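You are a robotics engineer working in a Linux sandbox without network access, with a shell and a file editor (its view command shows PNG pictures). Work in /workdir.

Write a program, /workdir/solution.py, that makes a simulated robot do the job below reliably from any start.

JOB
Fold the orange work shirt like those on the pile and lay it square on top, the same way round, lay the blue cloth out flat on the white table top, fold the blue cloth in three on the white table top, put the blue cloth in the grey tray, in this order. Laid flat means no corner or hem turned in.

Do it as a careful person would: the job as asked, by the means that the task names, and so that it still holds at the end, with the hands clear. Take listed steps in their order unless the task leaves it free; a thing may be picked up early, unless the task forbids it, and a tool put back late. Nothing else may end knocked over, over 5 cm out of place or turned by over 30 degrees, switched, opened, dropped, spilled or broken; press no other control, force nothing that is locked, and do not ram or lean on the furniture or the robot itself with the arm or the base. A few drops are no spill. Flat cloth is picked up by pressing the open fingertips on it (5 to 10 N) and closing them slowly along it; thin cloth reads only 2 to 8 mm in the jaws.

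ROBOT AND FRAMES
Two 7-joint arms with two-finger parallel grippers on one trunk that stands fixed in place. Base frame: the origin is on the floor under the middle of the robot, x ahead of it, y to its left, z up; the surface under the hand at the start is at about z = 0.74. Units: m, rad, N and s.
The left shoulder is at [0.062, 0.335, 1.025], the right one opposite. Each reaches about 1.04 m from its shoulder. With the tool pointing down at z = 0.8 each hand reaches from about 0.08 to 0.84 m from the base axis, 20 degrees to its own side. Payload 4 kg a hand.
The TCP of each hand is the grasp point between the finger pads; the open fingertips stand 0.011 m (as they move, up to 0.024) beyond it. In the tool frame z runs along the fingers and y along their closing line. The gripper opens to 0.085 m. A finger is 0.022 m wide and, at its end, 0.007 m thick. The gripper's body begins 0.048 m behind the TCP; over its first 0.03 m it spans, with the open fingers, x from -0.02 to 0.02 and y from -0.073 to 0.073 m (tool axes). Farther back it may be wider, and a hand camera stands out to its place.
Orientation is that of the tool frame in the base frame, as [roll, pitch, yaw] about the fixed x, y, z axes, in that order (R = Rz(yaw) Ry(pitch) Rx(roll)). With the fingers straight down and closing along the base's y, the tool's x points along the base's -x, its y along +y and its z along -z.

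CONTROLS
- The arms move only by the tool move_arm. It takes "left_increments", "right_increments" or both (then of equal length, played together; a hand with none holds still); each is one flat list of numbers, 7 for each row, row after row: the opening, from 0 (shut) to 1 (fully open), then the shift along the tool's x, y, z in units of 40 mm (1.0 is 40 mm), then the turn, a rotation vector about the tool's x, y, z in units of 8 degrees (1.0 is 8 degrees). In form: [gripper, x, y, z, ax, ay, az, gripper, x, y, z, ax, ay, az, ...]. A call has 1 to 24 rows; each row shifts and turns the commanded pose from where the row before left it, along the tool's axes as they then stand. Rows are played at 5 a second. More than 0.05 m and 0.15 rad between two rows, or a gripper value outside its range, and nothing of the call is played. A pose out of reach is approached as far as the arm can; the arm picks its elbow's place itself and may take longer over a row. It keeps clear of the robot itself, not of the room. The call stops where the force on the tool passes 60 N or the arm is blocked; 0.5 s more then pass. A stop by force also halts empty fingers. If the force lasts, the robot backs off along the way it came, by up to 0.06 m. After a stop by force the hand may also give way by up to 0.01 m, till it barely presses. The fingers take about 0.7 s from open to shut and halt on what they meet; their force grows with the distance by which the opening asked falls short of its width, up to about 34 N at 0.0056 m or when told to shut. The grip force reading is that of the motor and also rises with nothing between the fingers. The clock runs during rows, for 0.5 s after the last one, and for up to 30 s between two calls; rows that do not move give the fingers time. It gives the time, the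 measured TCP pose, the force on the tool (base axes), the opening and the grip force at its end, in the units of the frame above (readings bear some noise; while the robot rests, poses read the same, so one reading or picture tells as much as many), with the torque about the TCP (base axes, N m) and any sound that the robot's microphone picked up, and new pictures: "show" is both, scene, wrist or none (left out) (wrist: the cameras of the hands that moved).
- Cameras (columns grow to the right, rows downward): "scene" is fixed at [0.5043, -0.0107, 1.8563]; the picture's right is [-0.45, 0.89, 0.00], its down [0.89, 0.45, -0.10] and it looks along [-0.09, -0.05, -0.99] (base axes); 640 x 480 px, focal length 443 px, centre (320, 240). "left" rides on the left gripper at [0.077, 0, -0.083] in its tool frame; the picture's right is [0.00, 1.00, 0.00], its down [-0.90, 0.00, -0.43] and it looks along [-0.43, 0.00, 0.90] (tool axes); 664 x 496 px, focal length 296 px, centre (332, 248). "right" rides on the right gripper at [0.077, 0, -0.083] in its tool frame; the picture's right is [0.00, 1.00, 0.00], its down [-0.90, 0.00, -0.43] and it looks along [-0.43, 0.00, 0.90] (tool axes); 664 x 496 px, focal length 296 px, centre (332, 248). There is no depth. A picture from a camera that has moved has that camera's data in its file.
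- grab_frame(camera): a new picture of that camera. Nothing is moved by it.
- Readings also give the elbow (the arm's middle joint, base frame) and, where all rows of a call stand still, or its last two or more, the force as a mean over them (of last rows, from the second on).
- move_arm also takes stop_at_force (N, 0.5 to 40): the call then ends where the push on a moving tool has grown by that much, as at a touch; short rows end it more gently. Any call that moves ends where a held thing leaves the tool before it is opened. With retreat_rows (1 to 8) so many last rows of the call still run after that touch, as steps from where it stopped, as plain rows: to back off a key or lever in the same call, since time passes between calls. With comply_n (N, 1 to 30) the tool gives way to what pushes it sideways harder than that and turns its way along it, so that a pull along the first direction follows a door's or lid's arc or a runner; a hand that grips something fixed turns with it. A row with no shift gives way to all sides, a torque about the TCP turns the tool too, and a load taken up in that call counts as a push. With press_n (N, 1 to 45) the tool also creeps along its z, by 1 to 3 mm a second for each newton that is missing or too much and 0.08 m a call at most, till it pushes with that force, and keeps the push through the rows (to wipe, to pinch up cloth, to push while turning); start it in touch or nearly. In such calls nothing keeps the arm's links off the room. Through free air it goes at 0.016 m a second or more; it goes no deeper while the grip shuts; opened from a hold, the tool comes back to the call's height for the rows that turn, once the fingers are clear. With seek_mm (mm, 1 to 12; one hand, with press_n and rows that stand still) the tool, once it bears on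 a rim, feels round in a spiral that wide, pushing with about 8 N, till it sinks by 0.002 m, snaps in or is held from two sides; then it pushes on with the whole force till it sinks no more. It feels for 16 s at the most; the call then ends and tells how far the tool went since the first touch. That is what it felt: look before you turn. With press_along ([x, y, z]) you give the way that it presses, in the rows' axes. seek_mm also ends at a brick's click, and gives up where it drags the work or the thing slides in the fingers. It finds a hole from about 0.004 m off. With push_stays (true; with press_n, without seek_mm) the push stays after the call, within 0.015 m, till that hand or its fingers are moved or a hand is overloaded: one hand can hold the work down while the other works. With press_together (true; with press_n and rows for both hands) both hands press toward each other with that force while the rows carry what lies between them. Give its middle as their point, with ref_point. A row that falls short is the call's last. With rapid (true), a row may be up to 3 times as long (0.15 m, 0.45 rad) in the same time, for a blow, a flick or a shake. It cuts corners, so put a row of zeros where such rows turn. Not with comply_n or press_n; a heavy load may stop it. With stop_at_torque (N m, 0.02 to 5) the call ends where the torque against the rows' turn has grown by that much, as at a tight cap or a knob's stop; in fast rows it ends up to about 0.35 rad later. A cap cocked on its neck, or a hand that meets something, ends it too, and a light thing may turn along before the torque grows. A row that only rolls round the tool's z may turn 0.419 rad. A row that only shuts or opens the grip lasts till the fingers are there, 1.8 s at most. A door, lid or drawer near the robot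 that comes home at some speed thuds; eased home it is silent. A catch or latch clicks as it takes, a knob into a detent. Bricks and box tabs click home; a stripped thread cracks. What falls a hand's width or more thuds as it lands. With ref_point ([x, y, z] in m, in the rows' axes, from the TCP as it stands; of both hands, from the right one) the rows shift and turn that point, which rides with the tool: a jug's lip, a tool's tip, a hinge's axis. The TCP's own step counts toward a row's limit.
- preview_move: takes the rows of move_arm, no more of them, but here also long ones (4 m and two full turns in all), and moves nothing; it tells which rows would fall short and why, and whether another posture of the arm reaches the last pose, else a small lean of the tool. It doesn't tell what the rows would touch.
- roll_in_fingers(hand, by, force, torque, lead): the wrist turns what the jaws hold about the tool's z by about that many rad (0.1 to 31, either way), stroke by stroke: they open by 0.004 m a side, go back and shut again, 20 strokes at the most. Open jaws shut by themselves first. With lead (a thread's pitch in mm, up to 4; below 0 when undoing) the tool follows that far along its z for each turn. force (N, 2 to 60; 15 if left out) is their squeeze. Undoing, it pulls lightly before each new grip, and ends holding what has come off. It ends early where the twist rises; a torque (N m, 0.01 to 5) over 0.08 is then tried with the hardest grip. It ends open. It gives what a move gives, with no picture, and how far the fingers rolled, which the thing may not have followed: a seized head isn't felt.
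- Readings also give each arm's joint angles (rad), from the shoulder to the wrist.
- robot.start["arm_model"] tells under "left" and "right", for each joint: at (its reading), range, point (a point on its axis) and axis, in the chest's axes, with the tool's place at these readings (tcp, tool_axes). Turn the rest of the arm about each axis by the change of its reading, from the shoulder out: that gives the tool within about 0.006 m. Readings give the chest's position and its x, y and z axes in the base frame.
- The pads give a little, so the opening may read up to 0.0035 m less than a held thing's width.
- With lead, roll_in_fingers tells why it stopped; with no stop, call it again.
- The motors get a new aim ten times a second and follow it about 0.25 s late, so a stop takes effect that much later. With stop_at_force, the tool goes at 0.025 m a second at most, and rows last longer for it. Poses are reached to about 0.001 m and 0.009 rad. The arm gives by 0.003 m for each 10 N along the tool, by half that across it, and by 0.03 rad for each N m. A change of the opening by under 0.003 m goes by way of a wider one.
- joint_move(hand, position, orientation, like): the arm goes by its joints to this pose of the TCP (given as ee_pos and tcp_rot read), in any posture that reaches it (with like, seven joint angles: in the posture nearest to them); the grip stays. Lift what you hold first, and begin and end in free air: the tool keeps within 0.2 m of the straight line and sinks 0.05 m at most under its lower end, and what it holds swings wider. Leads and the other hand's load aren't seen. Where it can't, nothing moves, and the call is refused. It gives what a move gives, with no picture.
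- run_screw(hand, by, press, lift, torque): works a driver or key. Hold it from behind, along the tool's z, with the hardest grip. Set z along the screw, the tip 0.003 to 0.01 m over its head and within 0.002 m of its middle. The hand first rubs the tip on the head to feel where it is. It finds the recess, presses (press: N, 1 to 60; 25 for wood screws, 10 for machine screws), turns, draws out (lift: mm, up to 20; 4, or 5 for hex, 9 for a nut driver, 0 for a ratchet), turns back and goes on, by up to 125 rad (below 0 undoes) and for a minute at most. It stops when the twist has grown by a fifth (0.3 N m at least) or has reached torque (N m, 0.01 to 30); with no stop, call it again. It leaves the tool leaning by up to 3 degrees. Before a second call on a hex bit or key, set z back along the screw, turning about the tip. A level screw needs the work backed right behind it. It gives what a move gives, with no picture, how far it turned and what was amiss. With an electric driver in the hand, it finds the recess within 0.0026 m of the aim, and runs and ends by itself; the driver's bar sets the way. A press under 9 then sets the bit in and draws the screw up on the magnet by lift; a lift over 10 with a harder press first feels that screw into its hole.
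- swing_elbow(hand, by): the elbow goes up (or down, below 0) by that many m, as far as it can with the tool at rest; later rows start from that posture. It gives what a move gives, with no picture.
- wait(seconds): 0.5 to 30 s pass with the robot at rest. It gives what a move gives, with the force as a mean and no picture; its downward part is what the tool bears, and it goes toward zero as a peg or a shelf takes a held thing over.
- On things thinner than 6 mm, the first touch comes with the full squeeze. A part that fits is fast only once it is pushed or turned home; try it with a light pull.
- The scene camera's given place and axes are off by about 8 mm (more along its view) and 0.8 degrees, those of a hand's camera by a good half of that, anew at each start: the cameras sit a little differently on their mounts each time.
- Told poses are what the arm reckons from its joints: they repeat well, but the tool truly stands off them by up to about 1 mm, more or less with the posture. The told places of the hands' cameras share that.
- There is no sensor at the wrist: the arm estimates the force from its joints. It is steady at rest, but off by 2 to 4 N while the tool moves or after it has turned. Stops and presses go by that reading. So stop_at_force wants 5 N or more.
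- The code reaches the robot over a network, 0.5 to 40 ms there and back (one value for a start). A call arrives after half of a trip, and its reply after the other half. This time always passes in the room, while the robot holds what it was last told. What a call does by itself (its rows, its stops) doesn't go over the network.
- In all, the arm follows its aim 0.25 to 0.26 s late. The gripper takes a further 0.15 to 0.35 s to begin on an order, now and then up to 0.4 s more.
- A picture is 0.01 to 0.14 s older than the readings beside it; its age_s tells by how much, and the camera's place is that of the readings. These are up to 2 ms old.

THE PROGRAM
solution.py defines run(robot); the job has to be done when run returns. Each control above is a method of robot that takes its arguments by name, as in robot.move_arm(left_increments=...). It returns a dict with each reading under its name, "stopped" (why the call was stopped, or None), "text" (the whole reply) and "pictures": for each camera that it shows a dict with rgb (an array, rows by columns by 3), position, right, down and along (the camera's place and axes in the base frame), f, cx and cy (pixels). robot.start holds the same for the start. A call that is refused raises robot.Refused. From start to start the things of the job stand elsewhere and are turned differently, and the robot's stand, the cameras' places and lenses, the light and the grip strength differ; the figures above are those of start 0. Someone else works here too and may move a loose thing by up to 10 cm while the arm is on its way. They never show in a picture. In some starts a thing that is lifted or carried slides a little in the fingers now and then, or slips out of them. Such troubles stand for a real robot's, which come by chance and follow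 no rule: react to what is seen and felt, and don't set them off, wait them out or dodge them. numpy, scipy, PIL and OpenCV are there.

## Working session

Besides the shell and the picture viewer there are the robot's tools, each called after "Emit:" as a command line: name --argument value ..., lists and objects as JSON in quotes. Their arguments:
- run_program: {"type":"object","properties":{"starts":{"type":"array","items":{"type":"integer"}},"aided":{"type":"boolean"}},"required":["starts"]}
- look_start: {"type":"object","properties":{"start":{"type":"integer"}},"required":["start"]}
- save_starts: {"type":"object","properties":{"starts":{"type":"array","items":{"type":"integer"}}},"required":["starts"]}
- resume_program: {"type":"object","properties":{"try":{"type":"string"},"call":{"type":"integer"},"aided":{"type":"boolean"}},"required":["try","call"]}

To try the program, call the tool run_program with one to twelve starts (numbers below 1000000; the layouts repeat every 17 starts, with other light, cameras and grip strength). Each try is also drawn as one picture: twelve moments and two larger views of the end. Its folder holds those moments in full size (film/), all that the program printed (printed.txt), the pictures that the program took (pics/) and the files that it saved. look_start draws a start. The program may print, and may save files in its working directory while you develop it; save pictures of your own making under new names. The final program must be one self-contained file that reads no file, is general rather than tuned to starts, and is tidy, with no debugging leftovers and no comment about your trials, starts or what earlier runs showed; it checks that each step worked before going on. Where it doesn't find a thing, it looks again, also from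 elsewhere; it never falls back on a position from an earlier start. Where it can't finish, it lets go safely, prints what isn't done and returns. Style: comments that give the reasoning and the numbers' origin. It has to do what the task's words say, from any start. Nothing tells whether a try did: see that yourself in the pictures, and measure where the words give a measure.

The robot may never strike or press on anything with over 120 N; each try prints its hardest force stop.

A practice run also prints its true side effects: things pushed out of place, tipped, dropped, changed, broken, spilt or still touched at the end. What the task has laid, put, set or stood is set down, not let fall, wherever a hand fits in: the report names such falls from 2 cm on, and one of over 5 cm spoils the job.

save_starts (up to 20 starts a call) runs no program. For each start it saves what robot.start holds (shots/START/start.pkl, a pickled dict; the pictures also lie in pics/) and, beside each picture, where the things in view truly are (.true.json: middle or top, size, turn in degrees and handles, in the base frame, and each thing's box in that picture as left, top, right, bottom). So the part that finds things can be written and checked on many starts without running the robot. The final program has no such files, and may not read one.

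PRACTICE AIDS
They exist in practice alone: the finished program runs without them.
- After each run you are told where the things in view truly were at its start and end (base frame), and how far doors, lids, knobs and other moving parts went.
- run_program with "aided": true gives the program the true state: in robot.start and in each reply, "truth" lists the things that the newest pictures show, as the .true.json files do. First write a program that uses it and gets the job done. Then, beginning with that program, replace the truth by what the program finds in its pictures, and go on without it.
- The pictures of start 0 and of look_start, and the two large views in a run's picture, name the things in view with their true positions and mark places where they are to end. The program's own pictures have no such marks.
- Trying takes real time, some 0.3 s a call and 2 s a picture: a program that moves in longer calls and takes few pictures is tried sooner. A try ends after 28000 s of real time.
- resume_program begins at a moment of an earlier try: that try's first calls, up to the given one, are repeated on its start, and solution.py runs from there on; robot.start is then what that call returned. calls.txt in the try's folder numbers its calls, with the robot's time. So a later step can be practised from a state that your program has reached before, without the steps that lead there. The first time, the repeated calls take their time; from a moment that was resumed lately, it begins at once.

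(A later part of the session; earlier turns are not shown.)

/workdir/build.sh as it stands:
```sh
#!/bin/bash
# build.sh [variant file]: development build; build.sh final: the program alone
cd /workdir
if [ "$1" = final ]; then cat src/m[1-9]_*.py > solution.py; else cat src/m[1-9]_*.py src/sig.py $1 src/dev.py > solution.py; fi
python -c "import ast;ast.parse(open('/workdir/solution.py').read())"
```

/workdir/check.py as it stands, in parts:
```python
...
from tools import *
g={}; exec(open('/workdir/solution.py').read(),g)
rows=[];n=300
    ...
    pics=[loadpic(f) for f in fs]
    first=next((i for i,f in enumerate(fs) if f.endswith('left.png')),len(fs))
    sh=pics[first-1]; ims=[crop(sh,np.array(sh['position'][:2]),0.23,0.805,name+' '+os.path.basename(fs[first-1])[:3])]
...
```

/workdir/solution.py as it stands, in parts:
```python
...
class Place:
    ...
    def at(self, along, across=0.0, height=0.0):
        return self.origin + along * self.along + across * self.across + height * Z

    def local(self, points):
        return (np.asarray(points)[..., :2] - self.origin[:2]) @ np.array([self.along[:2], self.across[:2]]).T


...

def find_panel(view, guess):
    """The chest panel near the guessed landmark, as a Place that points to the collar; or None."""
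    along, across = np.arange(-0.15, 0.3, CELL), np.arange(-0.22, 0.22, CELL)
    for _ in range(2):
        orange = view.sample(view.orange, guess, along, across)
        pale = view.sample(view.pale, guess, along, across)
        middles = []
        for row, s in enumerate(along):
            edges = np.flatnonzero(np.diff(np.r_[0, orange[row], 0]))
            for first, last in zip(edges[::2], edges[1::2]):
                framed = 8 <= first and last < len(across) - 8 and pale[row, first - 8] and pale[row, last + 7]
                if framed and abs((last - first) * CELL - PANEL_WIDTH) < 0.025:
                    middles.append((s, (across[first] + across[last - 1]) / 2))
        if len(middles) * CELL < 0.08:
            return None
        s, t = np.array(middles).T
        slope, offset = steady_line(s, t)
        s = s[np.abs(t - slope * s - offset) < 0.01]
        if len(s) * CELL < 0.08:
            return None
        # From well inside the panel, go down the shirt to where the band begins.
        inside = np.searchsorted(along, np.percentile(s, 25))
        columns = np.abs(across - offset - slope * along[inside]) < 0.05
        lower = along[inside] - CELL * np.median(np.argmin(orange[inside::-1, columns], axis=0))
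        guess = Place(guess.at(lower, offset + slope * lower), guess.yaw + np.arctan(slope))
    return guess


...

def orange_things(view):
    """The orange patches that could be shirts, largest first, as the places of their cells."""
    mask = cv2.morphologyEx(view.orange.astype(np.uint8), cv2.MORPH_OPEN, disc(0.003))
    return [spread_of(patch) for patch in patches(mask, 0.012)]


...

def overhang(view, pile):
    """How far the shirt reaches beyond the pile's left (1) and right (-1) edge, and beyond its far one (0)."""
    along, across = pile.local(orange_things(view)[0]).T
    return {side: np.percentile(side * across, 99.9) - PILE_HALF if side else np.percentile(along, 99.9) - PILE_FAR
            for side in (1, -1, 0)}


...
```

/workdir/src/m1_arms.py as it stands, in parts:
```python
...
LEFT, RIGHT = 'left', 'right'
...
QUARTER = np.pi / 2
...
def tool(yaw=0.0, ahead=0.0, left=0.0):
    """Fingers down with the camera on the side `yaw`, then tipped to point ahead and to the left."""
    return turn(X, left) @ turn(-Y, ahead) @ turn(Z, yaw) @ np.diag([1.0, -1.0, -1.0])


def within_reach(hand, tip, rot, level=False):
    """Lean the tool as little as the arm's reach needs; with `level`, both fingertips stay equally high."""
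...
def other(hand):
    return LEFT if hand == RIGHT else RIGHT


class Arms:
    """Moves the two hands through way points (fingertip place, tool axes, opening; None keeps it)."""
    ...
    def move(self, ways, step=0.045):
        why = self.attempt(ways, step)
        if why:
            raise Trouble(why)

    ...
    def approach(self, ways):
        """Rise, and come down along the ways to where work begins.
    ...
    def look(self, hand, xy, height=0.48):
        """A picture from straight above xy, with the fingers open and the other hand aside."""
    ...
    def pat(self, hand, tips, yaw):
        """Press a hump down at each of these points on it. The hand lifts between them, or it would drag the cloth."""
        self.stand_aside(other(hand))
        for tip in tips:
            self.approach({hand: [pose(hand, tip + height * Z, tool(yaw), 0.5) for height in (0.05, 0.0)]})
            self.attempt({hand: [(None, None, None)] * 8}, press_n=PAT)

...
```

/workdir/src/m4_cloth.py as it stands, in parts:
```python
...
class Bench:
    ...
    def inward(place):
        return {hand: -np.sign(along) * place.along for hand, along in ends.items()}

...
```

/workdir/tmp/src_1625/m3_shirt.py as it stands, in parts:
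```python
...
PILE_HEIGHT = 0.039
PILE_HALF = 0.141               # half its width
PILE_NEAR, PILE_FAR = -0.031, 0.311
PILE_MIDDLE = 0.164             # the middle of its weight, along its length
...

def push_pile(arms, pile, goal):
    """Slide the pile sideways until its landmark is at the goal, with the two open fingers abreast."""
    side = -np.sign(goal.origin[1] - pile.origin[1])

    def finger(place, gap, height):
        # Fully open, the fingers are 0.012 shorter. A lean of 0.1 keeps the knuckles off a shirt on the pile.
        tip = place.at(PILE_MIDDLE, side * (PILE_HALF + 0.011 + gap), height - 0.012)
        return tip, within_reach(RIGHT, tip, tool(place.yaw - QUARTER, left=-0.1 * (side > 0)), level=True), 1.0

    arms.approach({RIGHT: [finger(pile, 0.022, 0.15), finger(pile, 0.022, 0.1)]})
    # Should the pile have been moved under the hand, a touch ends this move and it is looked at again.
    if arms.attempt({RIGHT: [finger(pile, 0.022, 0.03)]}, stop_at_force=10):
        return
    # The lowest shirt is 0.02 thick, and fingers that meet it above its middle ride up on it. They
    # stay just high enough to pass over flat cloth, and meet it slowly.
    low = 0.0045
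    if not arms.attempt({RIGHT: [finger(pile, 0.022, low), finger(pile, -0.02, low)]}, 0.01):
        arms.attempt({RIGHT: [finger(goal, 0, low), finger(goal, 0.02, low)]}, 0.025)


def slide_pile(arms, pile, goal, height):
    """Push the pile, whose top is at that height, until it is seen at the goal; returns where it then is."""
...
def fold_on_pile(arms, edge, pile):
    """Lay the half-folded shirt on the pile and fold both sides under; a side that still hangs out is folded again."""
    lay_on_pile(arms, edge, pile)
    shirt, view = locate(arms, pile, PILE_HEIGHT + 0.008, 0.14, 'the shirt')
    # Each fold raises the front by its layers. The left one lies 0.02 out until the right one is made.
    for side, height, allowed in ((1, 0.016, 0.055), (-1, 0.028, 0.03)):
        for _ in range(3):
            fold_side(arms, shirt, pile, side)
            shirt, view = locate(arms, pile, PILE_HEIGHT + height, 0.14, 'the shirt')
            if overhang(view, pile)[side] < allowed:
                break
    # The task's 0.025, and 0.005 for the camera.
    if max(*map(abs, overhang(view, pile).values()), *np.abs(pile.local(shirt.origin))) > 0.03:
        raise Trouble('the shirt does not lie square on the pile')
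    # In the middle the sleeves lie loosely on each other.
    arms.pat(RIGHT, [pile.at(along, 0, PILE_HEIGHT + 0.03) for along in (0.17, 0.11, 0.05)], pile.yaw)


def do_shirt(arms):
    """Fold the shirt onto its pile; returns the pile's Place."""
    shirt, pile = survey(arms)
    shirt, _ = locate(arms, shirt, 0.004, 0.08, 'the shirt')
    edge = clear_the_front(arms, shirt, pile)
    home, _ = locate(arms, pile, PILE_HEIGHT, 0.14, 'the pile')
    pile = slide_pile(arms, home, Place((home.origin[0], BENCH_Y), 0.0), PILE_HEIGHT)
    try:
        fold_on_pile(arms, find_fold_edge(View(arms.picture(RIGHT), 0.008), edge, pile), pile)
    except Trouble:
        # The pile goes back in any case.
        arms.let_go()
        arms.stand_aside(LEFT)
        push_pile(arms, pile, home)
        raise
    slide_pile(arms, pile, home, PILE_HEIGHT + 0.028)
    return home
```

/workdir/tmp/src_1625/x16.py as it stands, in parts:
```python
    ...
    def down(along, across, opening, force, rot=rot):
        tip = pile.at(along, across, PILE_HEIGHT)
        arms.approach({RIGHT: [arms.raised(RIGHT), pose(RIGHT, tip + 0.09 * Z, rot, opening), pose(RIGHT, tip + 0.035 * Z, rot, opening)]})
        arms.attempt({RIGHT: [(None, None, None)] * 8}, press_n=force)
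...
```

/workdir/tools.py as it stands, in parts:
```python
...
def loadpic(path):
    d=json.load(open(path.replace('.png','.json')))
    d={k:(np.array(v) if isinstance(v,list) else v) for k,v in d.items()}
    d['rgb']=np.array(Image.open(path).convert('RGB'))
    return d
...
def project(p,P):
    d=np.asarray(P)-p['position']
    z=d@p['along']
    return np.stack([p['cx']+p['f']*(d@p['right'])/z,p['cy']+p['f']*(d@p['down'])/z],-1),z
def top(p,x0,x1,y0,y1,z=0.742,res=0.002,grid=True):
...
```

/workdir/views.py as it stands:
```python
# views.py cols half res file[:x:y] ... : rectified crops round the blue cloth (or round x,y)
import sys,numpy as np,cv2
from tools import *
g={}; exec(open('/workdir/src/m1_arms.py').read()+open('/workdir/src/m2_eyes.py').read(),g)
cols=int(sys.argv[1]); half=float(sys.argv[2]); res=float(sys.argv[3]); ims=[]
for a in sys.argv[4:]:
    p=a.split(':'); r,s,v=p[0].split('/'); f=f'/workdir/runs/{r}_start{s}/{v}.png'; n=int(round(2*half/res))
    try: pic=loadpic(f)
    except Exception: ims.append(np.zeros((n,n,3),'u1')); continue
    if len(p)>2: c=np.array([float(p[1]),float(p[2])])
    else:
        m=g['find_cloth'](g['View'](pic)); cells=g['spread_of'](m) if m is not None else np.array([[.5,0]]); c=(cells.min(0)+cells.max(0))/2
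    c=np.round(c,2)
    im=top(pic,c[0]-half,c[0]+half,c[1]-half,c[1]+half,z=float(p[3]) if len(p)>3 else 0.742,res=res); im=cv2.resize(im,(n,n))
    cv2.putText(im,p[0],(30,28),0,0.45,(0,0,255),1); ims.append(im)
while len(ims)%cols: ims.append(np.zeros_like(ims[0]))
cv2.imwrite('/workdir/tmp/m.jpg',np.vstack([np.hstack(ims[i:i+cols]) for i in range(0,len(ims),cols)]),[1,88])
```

View /workdir/tmp/m.jpg

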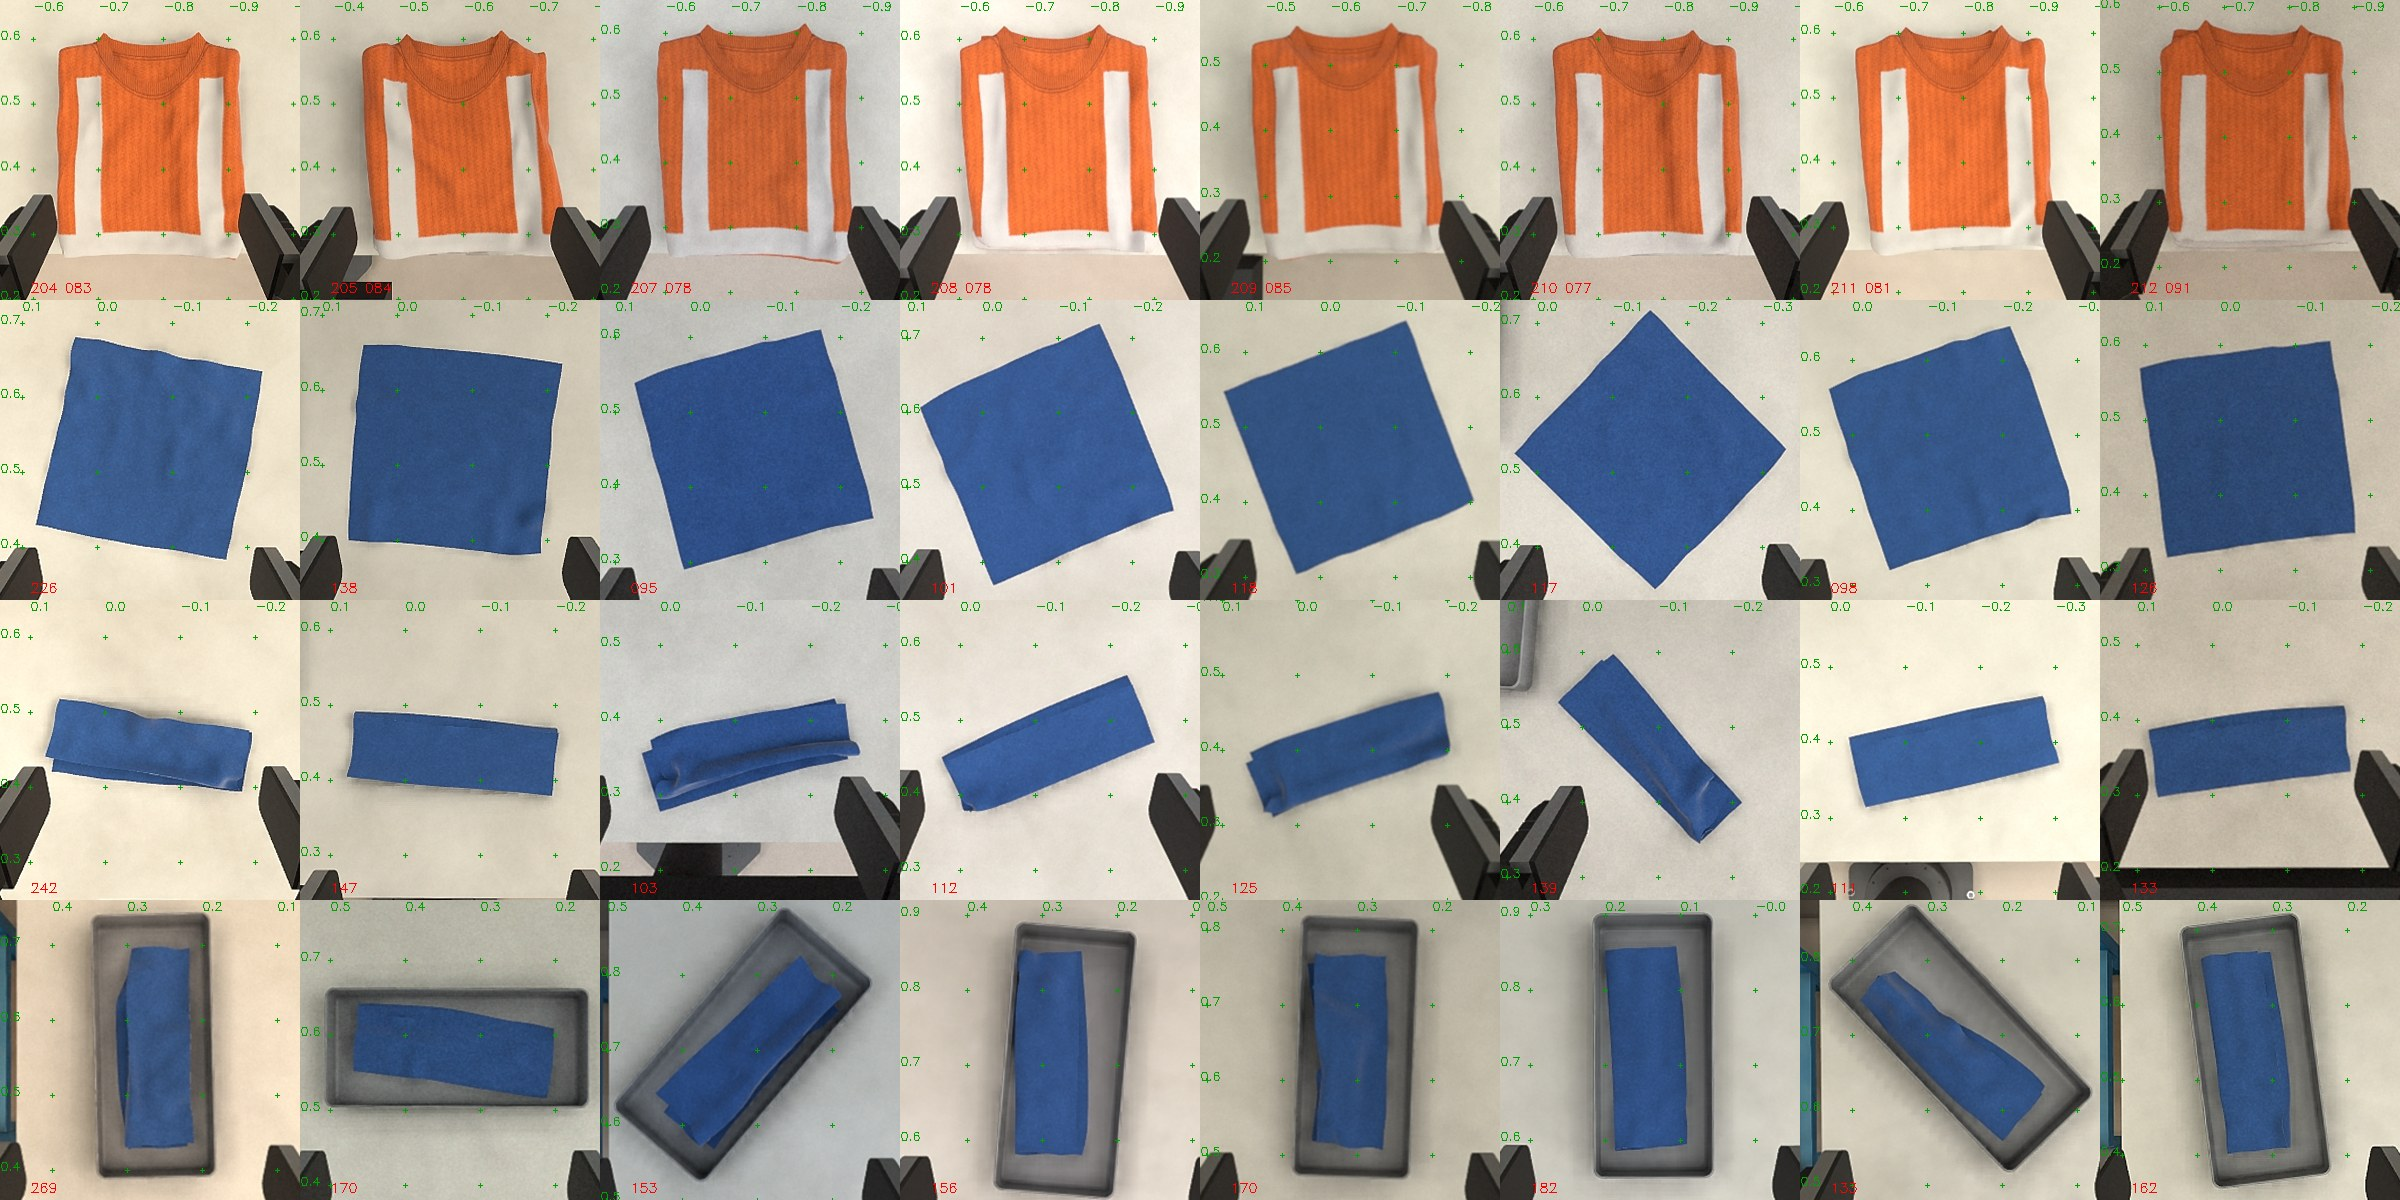

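```bash
cd /workdir && python - <<'E'
import json,glob
f=sorted(glob.glob('shots/4/pics/*right*.true.json')+glob.glob('shots/4/*right*.true.json'))
print(f)
t=json.load(open(f[0]))
for x in (t if isinstance(t,list) else t.get('things',t)):
    if 'folded' in x['name']: print(x)
E
cat > meas.py <<'E'
# meas.py RUN start:x:y:yaw ... : the last shirt picture with the true outline of the pile's top shirt
import sys,glob,os,numpy as np,cv2
from tools import *
g={}; exec(open('/workdir/solution.py').read(),g)
ims=[];n=480;half=0.22
for a in sys.argv[2:]:
    s,x,y,yaw=a.split(':'); c=np.array([float(x),float(y)]); P=g['Place'](c,np.radians(float(yaw)+90))
    fs=[f for f in sorted(glob.glob(f'/workdir/runs/{sys.argv[1]}_start{s}/pics/*.png')) if not os.path.basename(f).startswith('000')]
    first=next((i for i,f in enumerate(fs) if f.endswith('left.png')),len(fs)); pic=loadpic(fs[first-1])
    z=0.795
    im=cv2.resize(top(pic,c[0]-half,c[0]+half,c[1]-half,c[1]+half,z=z,res=2*half/n),(n,n))
    for m,col in ((0,(0,200,0)),(0.015,(255,0,0))):
        pts=np.array([P.at(a*(L+m),b*(W+m))[:2] for L,W in [(0.171,0.141)] for a,b in ((1,1),(1,-1),(-1,-1),(-1,1))])
        cv2.polylines(im,[np.round((c+half-pts)[:,::-1]/(2*half/n)).astype('i4')],True,col,1)
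    al,ac=P.local(g['orange_things'](g['View'](pic,z-0.74))[0]).T
    print(s,'left %.3f right %.3f far %.3f'%(np.percentile(ac,99.9)-0.141,-np.percentile(ac,0.1)-0.141,np.percentile(al,99.9)-0.171))
    cv2.putText(im,s,(30,n-8),0,0.5,(0,0,255),1); ims.append(im)
while len(ims)%4: ims.append(np.zeros_like(ims[0]))
cv2.imwrite('/workdir/tmp/m.jpg',np.vstack([np.hstack(ims[i:i+4]) for i in range(0,len(ims),4)]),[1,88])
E
python meas.py 083 204:0.436:-0.781:-88 205:0.437:-0.582:-88 207:0.441:-0.73:-89 208:0.439:-0.737:-89 209:0.393:-0.625:-88 210:0.439:-0.777:-88 211:0.438:-0.781:-88 212:0.389:-0.736:-88
```

```text
['shots/4/pics/000_right.true.json']
204 left 0.008 right 0.001 far 0.001
205 left -0.006 right 0.026 far 0.000
207 left 0.002 right 0.014 far -0.001
208 left -0.007 right 0.025 far 0.009
209 left 0.005 right 0.004 far -0.003
210 left 0.002 right 0.002 far 0.004
211 left 0.002 right 0.012 far -0.002
212 left -0.008 right 0.016 far 0.018
```

View /workdir/tmp/m.jpg

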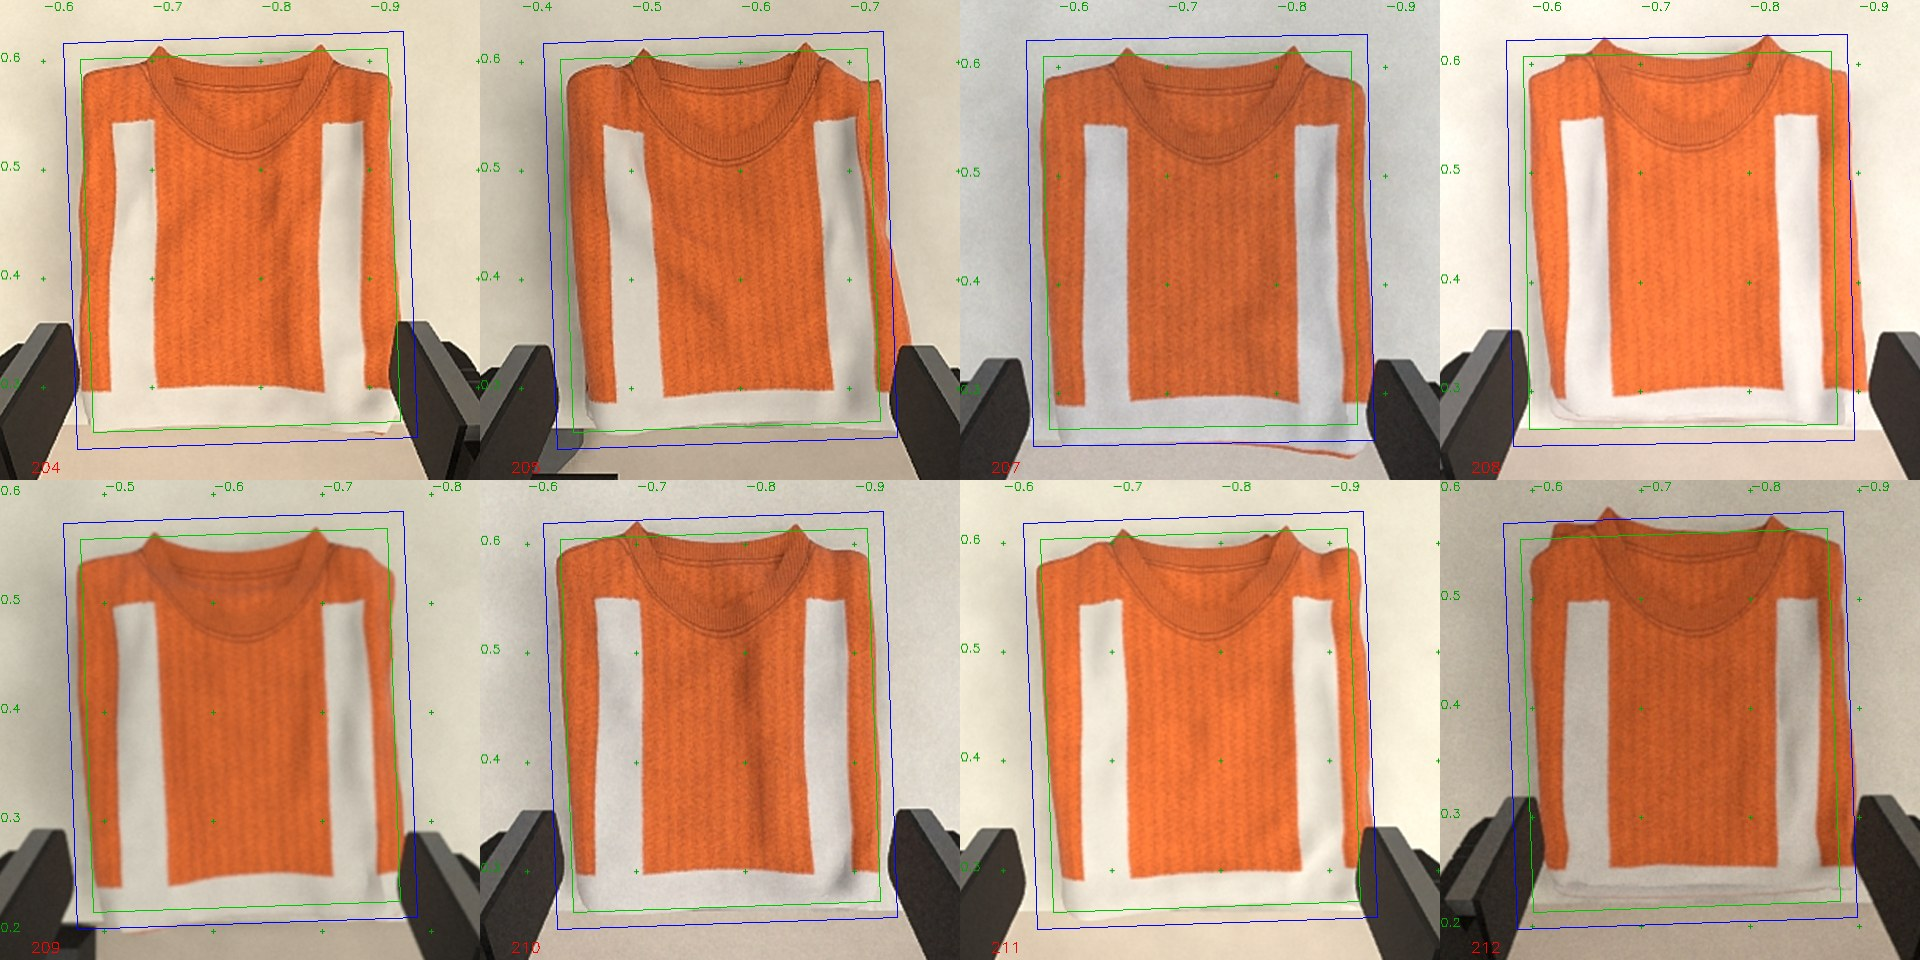

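```bash
cd /workdir && cat > steps.py <<'E'
# steps.py RUN starts... : the shirt's stages over the pile's outline as the same camera saw it
import sys,glob,os,numpy as np,cv2
from tools import *
g={}; exec(open('/workdir/solution.py').read(),g)
Place,View=g['Place'],g['View']
rows=[];n=380;half=0.26
for s in sys.argv[2:]:
    fs=[f for f in sorted(glob.glob(f'/workdir/runs/{sys.argv[1]}_start{s}/pics/*.png')) if not os.path.basename(f).startswith('000')]
    first=next((i for i,f in enumerate(fs) if f.endswith('left.png')),len(fs)); pics=[loadpic(f) for f in fs[:first]]
    b=[i for i,p in enumerate(pics) if i>=3 and -0.33<p['position'][1]<-0.1]
    p=pics[b[0]]; P=g['find_panel'](View(p,0.039),Place((p['position'][0]-0.14,p['position'][1]),0.0))
    c=P.at(0.14)[:2]; ims=[]; txt=s+f' pile {P.origin[:2].round(3)} {np.degrees(P.yaw):.1f}'
    for i,h in zip([b[0]]+b[2:],(0.039,0.047,0.055,0.062,0.062,0.062)):
        p=pics[i]; im=cv2.resize(top(p,c[0]-half,c[0]+half,c[1]-half,c[1]+half,z=0.74+h,res=2*half/n),(n,n))
        pts=np.array([P.at(a,b_*0.141)[:2] for a,b_ in ((0.311,1),(0.311,-1),(-0.031,-1),(-0.031,1))])
        cv2.polylines(im,[np.round((c+half-pts)[:,::-1]/(2*half/n)).astype('i4')],True,(0,200,0),1)
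        v=View(p,h); S=g['find_panel'](v,P); o=g['overhang'](v,P)
        if i!=b[0]: txt+=f' | {P.local(S.origin).round(3)} {np.degrees(S.yaw-P.yaw):.1f} L{o[1]:.3f} R{o[-1]:.3f} F{o[0]:.3f}'
        cv2.putText(im,s+' '+os.path.basename(fs[i])[:3],(30,n-8),0,0.5,(0,0,255),1); ims.append(im)
    print(txt)
    ims=(ims+[np.zeros_like(ims[0])]*4)[:4]; rows.append(np.hstack(ims))
cv2.imwrite('/workdir/tmp/m.jpg',np.vstack(rows[:4]),[1,88])
E
python steps.py 083 205 207 208 212 204 209 210 211; python steps.py 083 205 207 208 212 >/dev/null
```

```text
205 pile [ 0.286 -0.209] 2.6 | [-0.007 -0.019] 0.3 L0.106 R0.127 F0.007 | [0.003 0.055] -0.7 L0.021 R0.076 F0.008 | [ 0.006 -0.018] 3.3 L-0.005 R0.019 F-0.002
207 pile [ 0.282 -0.208] 2.2 | [ 0.003 -0.015] 2.1 L0.110 R0.125 F0.017 | [0.003 0.052] -0.7 L0.022 R0.092 F0.006 | [ 0.005 -0.006] -0.4 L0.003 R0.008 F0.003
208 pile [ 0.289 -0.216] 2.5 | [-0.018 -0.014] 1.7 L0.116 R0.127 F-0.001 | [-0.001  0.053] -1.4 L0.012 R0.102 F0.005 | [ 0.003 -0.001] 0.4 L0.002 R0.011 F0.005Traceback (most recent call last):
  File "/workdir/steps.py", line 18, in <module>
    if i!=b[0]: txt+=f' | {P.local(S.origin).round(3)} {np.degrees(S.yaw-P.yaw):.1f} L{o[1]:.3f} R{o[-1]:.3f} F{o[0]:.3f}'
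                                   ^^^^^^^^
AttributeError: 'NoneType' object has no attribute 'origin'
Traceback (most recent call last):
  File "/workdir/steps.py", line 18, in <module>
    if i!=b[0]: txt+=f' | {P.local(S.origin).round(3)} {np.degrees(S.yaw-P.yaw):.1f} L{o[1]:.3f} R{o[-1]:.3f} F{o[0]:.3f}'
                                   ^^^^^^^^
AttributeError: 'NoneType' object has no attribute 'origin'
```

View /workdir/tmp/m.jpg

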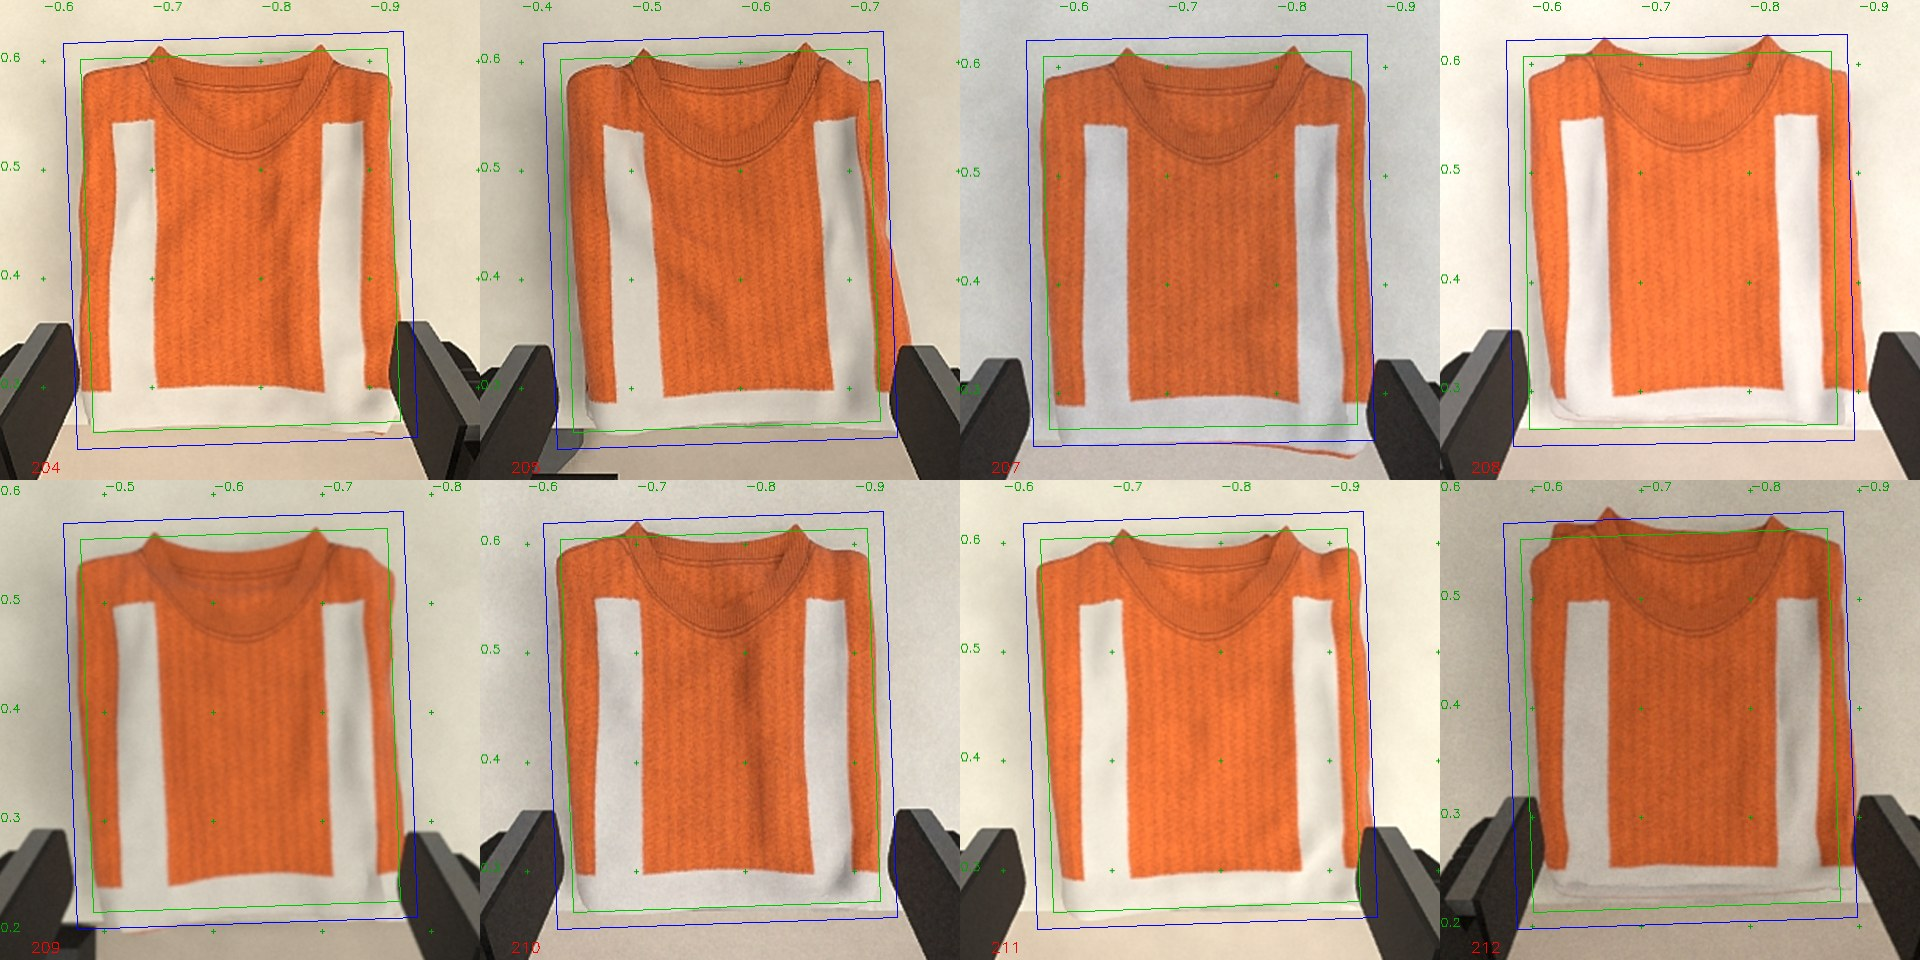

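```bash
cd /workdir && python - <<'E'
s=open('steps.py').read()
s=s.replace("    p=pics[b[0]]; P=","    k=next(i for i in b if int(os.path.basename(fs[i+1])[:3])==int(os.path.basename(fs[i])[:3])+1); b=[i for i in b if i>=k]\n    p=pics[b[0]]; P=")
s=s.replace("if i!=b[0]: txt","if i!=b[0] and S is not None: txt")
open('steps.py','w').write(s)
E
python steps.py 083 204 209 210 211; python steps.py 083 205 207 208 212; ls runs/083_start212/pics | grep png | head -16 | tr '\n' ' '
```

```text
204 pile [ 0.287 -0.209] 3.0 | [-0.    -0.017] -2.1 L0.095 R0.126 F0.008 | [0.005 0.054] -0.8 L0.014 R0.072 F-0.003 | [0.006 0.013] -3.4 L0.010 R-0.004 F-0.004
209 pile [ 0.234 -0.208] 3.3 | [ 0.017 -0.017] 0.0 L0.105 R0.137 F0.023 | [0.008 0.048] 0.0 L0.018 R0.089 F0.008 | [ 0.008 -0.001] -0.2 L0.004 R0.000 F-0.000
210 pile [ 0.286 -0.204] 2.2 | [ 0.001 -0.02 ] -1.7 L0.109 R0.125 F0.014 | [0.005 0.047] -0.4 L0.022 R0.081 F0.008 | [0.006 0.   ] -0.7 L0.003 R-0.001 F0.003
211 pile [ 0.279 -0.211] 2.9 | [-0.001 -0.016] -2.4 L0.103 R0.138 F0.010 | [0.007 0.052] 2.1 L0.024 R0.077 F0.006 | [ 0.002 -0.003] 0.0 L0.007 R0.004 F-0.003
205 pile [ 0.286 -0.209] 2.6 | [-0.007 -0.019] 0.3 L0.106 R0.127 F0.007 | [0.003 0.055] -0.7 L0.021 R0.076 F0.008 | [ 0.006 -0.018] 3.3 L-0.005 R0.019 F-0.002
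207 pile [ 0.282 -0.208] 2.2 | [ 0.003 -0.015] 2.1 L0.110 R0.125 F0.017 | [0.003 0.052] -0.7 L0.022 R0.092 F0.006 | [ 0.005 -0.006] -0.4 L0.003 R0.008 F0.003
208 pile [ 0.289 -0.216] 2.5 | [-0.018 -0.014] 1.7 L0.116 R0.127 F-0.001 | [-0.001  0.053] -1.4 L0.012 R0.102 F0.005 | [ 0.003 -0.001] 0.4 L0.002 R0.011 F0.005
212 pile [ 0.242 -0.215] 3.0 | [-0.012 -0.016] 0.7 L0.097 R0.132 F0.000 | [0.001 0.002] -1.8 L-0.001 R0.006 F0.007
000_left.png 000_right.png 000_scene.png 005_right.png 007_right.png 020_right.png 028_right.png 029_right.png 042_right.png 066_right.png 077_right.png 091_right.png 093_left.png 095_left.png 097_left.png 106_right.png 
```

View /workdir/tmp/m.jpg

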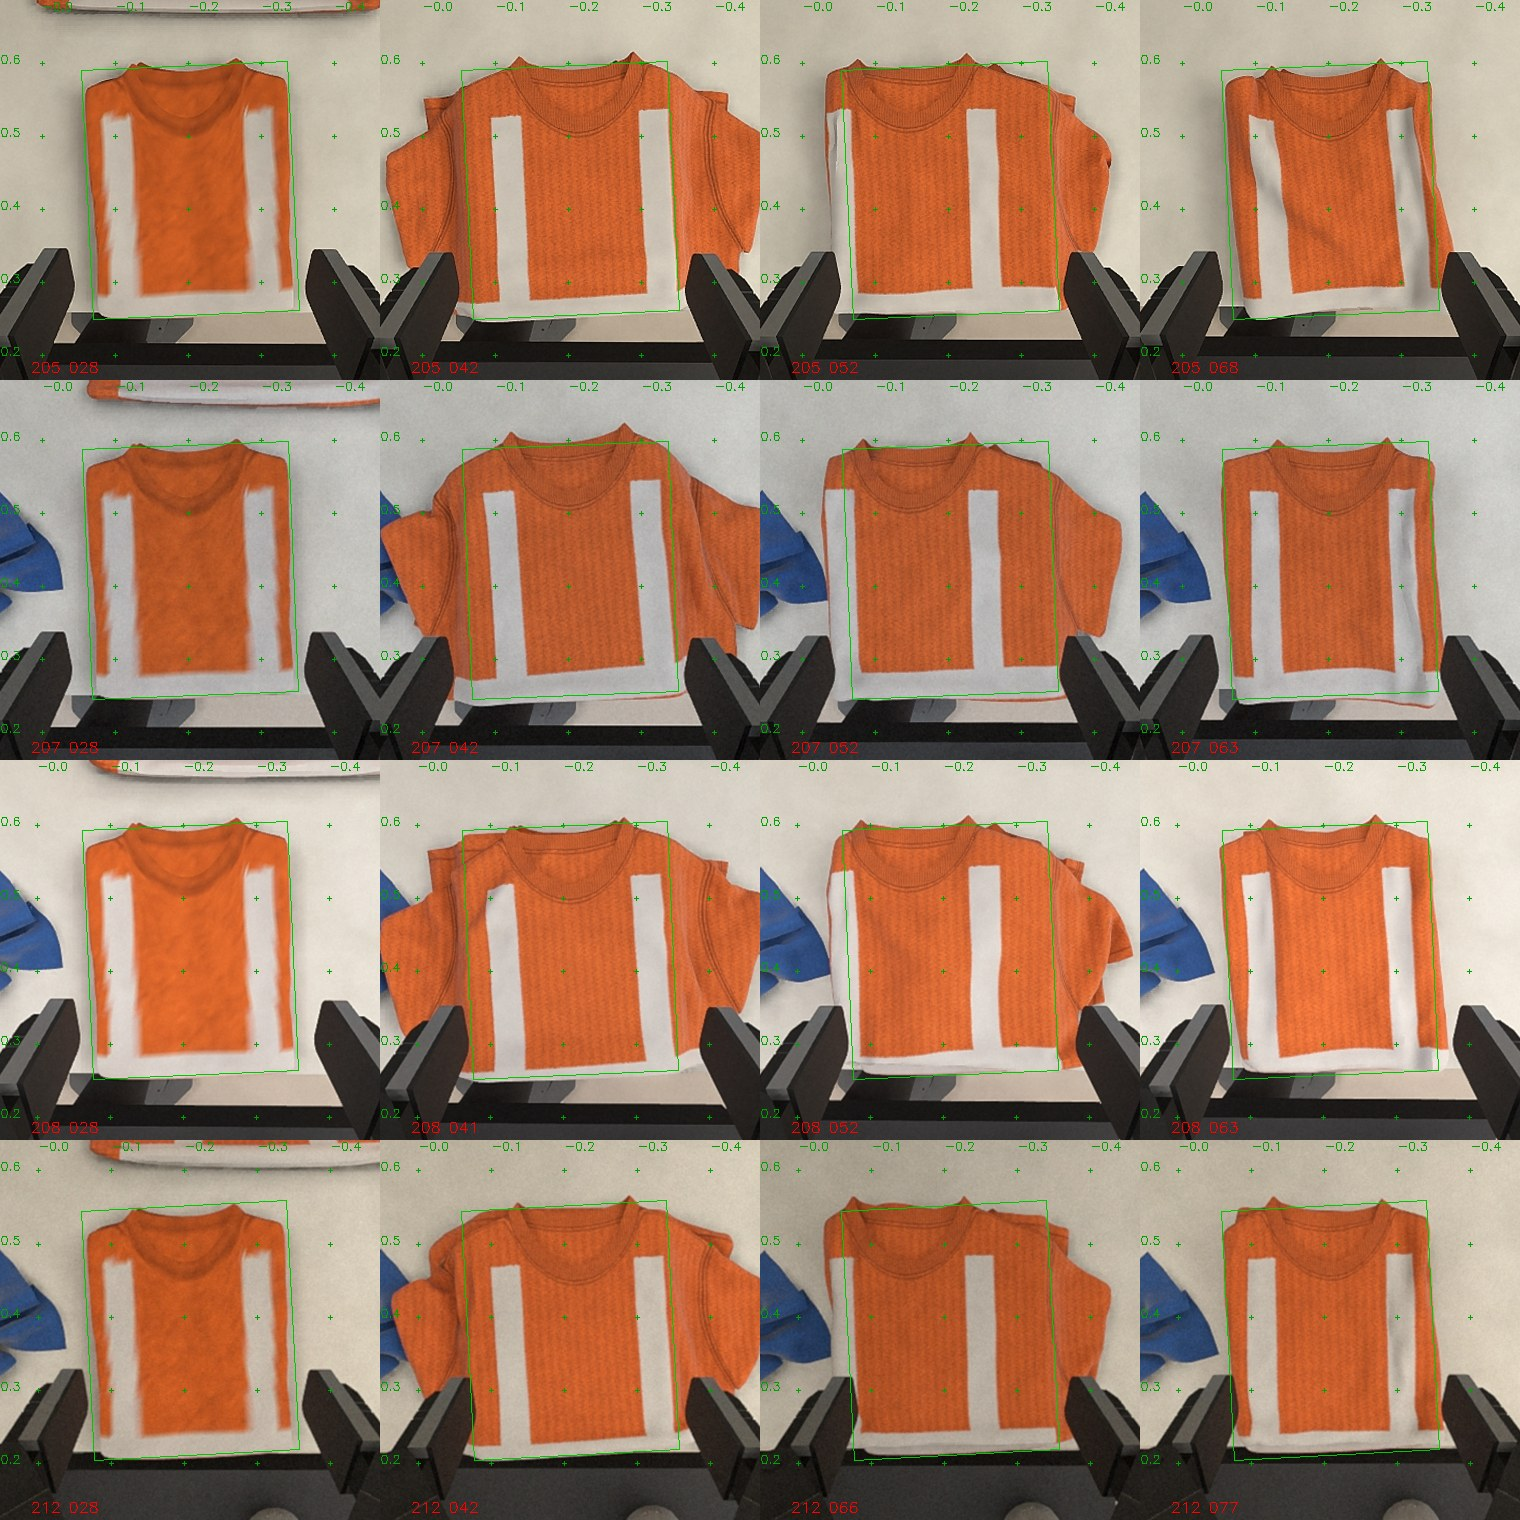

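```bash
cd /workdir && grep -n grab_frame runs/083_start205/calls.txt | head -12; ls runs/083_start205/pics | grep png | head -14 | tr '\n' ' '; grep -rh -o '"name": "folded[^}]*}' shots/*/pics/*.true.json | head -2; python - <<'E'
import json,glob
for f in glob.glob('/workdir/shots/*/pics/*.true.json'):
    t=json.load(open(f))
    for x in (t if isinstance(t,list) else t.get('things',[])):
        if 'folded' in x['name']: print(x); raise SystemExit
E
```

```text
3:3 13.3 s grab_frame
5:5 16.5 s grab_frame
13:13 54.1 s grab_frame
19:19 70.9 s grab_frame
20:20 71.0 s grab_frame
28:28 100.8 s grab_frame
36:36 132.1 s grab_frame
48:48 168.4 s grab_frame
61:61 202.4 s grab_frame
63:63 204.7 s grab_frame
65:65 206.9 s grab_frame
67:67 209.0 s grab_frame
000_left.png 000_right.png 000_scene.png 005_right.png 007_right.png 020_right.png 028_right.png 029_right.png 042_right.png 052_right.png 068_right.png 084_right.png 086_left.png 088_left.png "name": "folded orange work shirt", "centre": [0.387, -0.786, 0.769], "size": [0.286, 0.372, 0.02], "yaw": -89.0, "tilt": 0, "foot_top_z": [0.76, 0.779]}
"name": "folded orange work shirt", "centre": [0.405, -0.793, 0.749], "size": [0.286, 0.372, 0.02], "yaw": -91.0, "tilt": 0, "foot_top_z": [0.736, 0.762]}
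{'name': 'folded orange work shirt', 'centre': [0.437, -0.736, 0.769], 'size': [0.286, 0.372, 0.02], 'yaw': -89.0, 'tilt': 0, 'foot_top_z': [0.76, 0.779], 'box': [41, 439, 89, 480]}
```

```bash
cd /workdir && python - <<'E'
s=open('src/m3_shirt.py').read()
s=s.replace('''    # In the middle the sleeves lie loosely on each other.
    arms.pat(RIGHT, [pile.at(along, 0, PILE_HEIGHT + 0.03) for along in (0.17, 0.11, 0.05)], pile.yaw)
''','''

def even_up(arms, pile):
    """Nudge in what stands out over the pile's right and near edge, where the last folds lie, and pat the shirt down."""
    # The `across` of each edge points inward. The near fold is round, and may stand out by 0.01.
    right, near = Place(pile.at(0, -PILE_HALF), pile.yaw), Place(pile.at(PILE_NEAR - 0.01), pile.yaw - QUARTER)
    for edge, yaw, spots in ((right, pile.yaw - QUARTER, (0.24, 0.13, 0.03)), (near, pile.yaw, (0.08, -0.08))):
        way = [abreast(edge.at(along, -0.011 - gap, PILE_HEIGHT + 0.002), tool(yaw))
               for along in spots for gap in (0.045, 0.0, 0.0, 0.045)]
        arms.approach({RIGHT: [(way[0][0] + 0.09 * Z, *way[0][1:]), way[0]]})
        arms.move({RIGHT: way}, 0.02)
    # In the middle the sleeves lie loosely on each other.
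    arms.pat(RIGHT, [pile.at(along, 0, PILE_HEIGHT + 0.03) for along in (0.17, 0.11, 0.05)], pile.yaw)
''')
s=s.replace('''def push_pile(arms, pile, goal):
''','''def abreast(tip, rot):
    """A way point for the right hand's fully open fingertips, which are 0.012 shorter than the shut ones."""
    return tip - 0.012 * Z, within_reach(RIGHT, tip - 0.012 * Z, rot, level=True), 1.0


def push_pile(arms, pile, goal):
''')
s=s.replace('''        # Fully open, the fingers are 0.012 shorter. A lean of 0.1 keeps the knuckles off a shirt on the pile.
        tip = place.at(PILE_MIDDLE, side * (PILE_HALF + 0.011 + gap), height - 0.012)
        return tip, within_reach(RIGHT, tip, tool(place.yaw - QUARTER, left=-0.1 * (side > 0)), level=True), 1.0
''','''        # A finger is 0.022 wide. A lean of 0.1 keeps the knuckles off a shirt on the pile.
        return abreast(place.at(PILE_MIDDLE, side * (PILE_HALF + 0.011 + gap), height),
                       tool(place.yaw - QUARTER, left=-0.1 * (side > 0)))
''')
s=s.replace('''    slide_pile(arms, pile, home, PILE_HEIGHT + 0.028)
    return home''','''    slide_pile(arms, pile, home, PILE_HEIGHT + 0.028)
    even_up(arms, home)
    return home''')
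open('src/m3_shirt.py','w').write(s)
E
cat > src/x19.py <<'E'


def experiment(robot):
    arms = Arms(robot)
    home = Place((0.294, -0.587), np.radians(2))
    arms.look(RIGHT, home.at(0.08))
    even_up(arms, home)
    arms.look(RIGHT, home.at(0.08))
E
./build.sh src/x19.py
```

```text
(no output)
```

Emit:
resume_program --try "083_start205" --call 61 --aided true

```text
start 205: the program ran to its end; ended at 241 s after 16 calls; force stops 0; side effects: none; picture: runs/084_start205/film.png
truly, at the start (base frame, m): orange work shirt middle [0.645, -0.15, 0.742], its own corners (two of the hem, then the upper outer ends) [[0.278, 0.099, 0.742], [0.278, -0.399, 0.742], [0.827, -0.512, 0.741], [0.827, 0.212, 0.741]], the middle of its top edge [0.959, -0.15, 0.742], 100% lying open; blue cloth middle [0.418, 0.257, 0.754], its own corners [[0.337, 0.332, 0.742], [0.384, 0.255, 0.741], [0.396, 0.134, 0.741], [0.492, 0.234, 0.787]], 39% lying open; white table top top [0.63, -0.15, 0.74], turned -90.0 degrees; wash tray top [0.58, 0.33, 0.744], turned -90.0 degrees; grey tray middle [0.58, 0.33, 0.757], turned -90.0 degrees
truly, at the end (base frame, m): orange work shirt middle [0.421, -0.596, 0.79], its own corners (two of the hem, then the upper outer ends) [[0.587, -0.537, 0.781], [0.554, -0.613, 0.781], [0.433, -0.557, 0.794], [0.48, -0.634, 0.78]], the middle of its top edge [0.595, -0.586, 0.781], 28% lying open; blue cloth middle [0.418, 0.257, 0.754], its own corners [[0.337, 0.332, 0.742], [0.384, 0.255, 0.741], [0.396, 0.134, 0.741], [0.492, 0.234, 0.787]], 39% lying open; white table top top [0.63, -0.15, 0.74], turned -90.0 degrees; wash tray top [0.58, 0.33, 0.744], turned -90.0 degrees; grey tray middle [0.58, 0.33,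 0.757], turned -90.0 degrees; folded orange work shirt middle [0.437, -0.582, 0.769], turned -88.0 degrees; folded orange work shirt middle [0.454, -0.581, 0.749], turned -90.0 degrees
```

```bash
cd /workdir; cut -c1-300 runs/084_start205/log.txt; python views.py 2 0.22 0.0007 084/205/v01:0.44:-0.58:0.795 084/205/v02:0.44:-0.58:0.795
```

```text
  v01 r SHIRT own[[0.587,-0.537],[0.554,-0.613],[0.433,-0.558],[0.481,-0.635]] neck[0.595,-0.586] ext[[0.576,-0.444],[0.262,-0.478],[0.269,-0.749],[0.583,-0.727]] top0.823 slab[0.437,-0.582]-88.0 slab[0.454,-0.581]-90.0
  !c10 ['stopped in row 3 (right hand): the held thing left the tool; the commanded pose is now the measured one'] [0.447 0.421 0.985] [ 0.466 -0.581  0.853]
  v02 r SHIRT own[[0.587,-0.537],[0.554,-0.613],[0.433,-0.557],[0.48,-0.634]] neck[0.595,-0.586] ext[[0.576,-0.444],[0.262,-0.478],[0.268,-0.74],[0.583,-0.723]] top0.825 slab[0.437,-0.582]-88.0 slab[0.454,-0.581]-90.0
real 298
```

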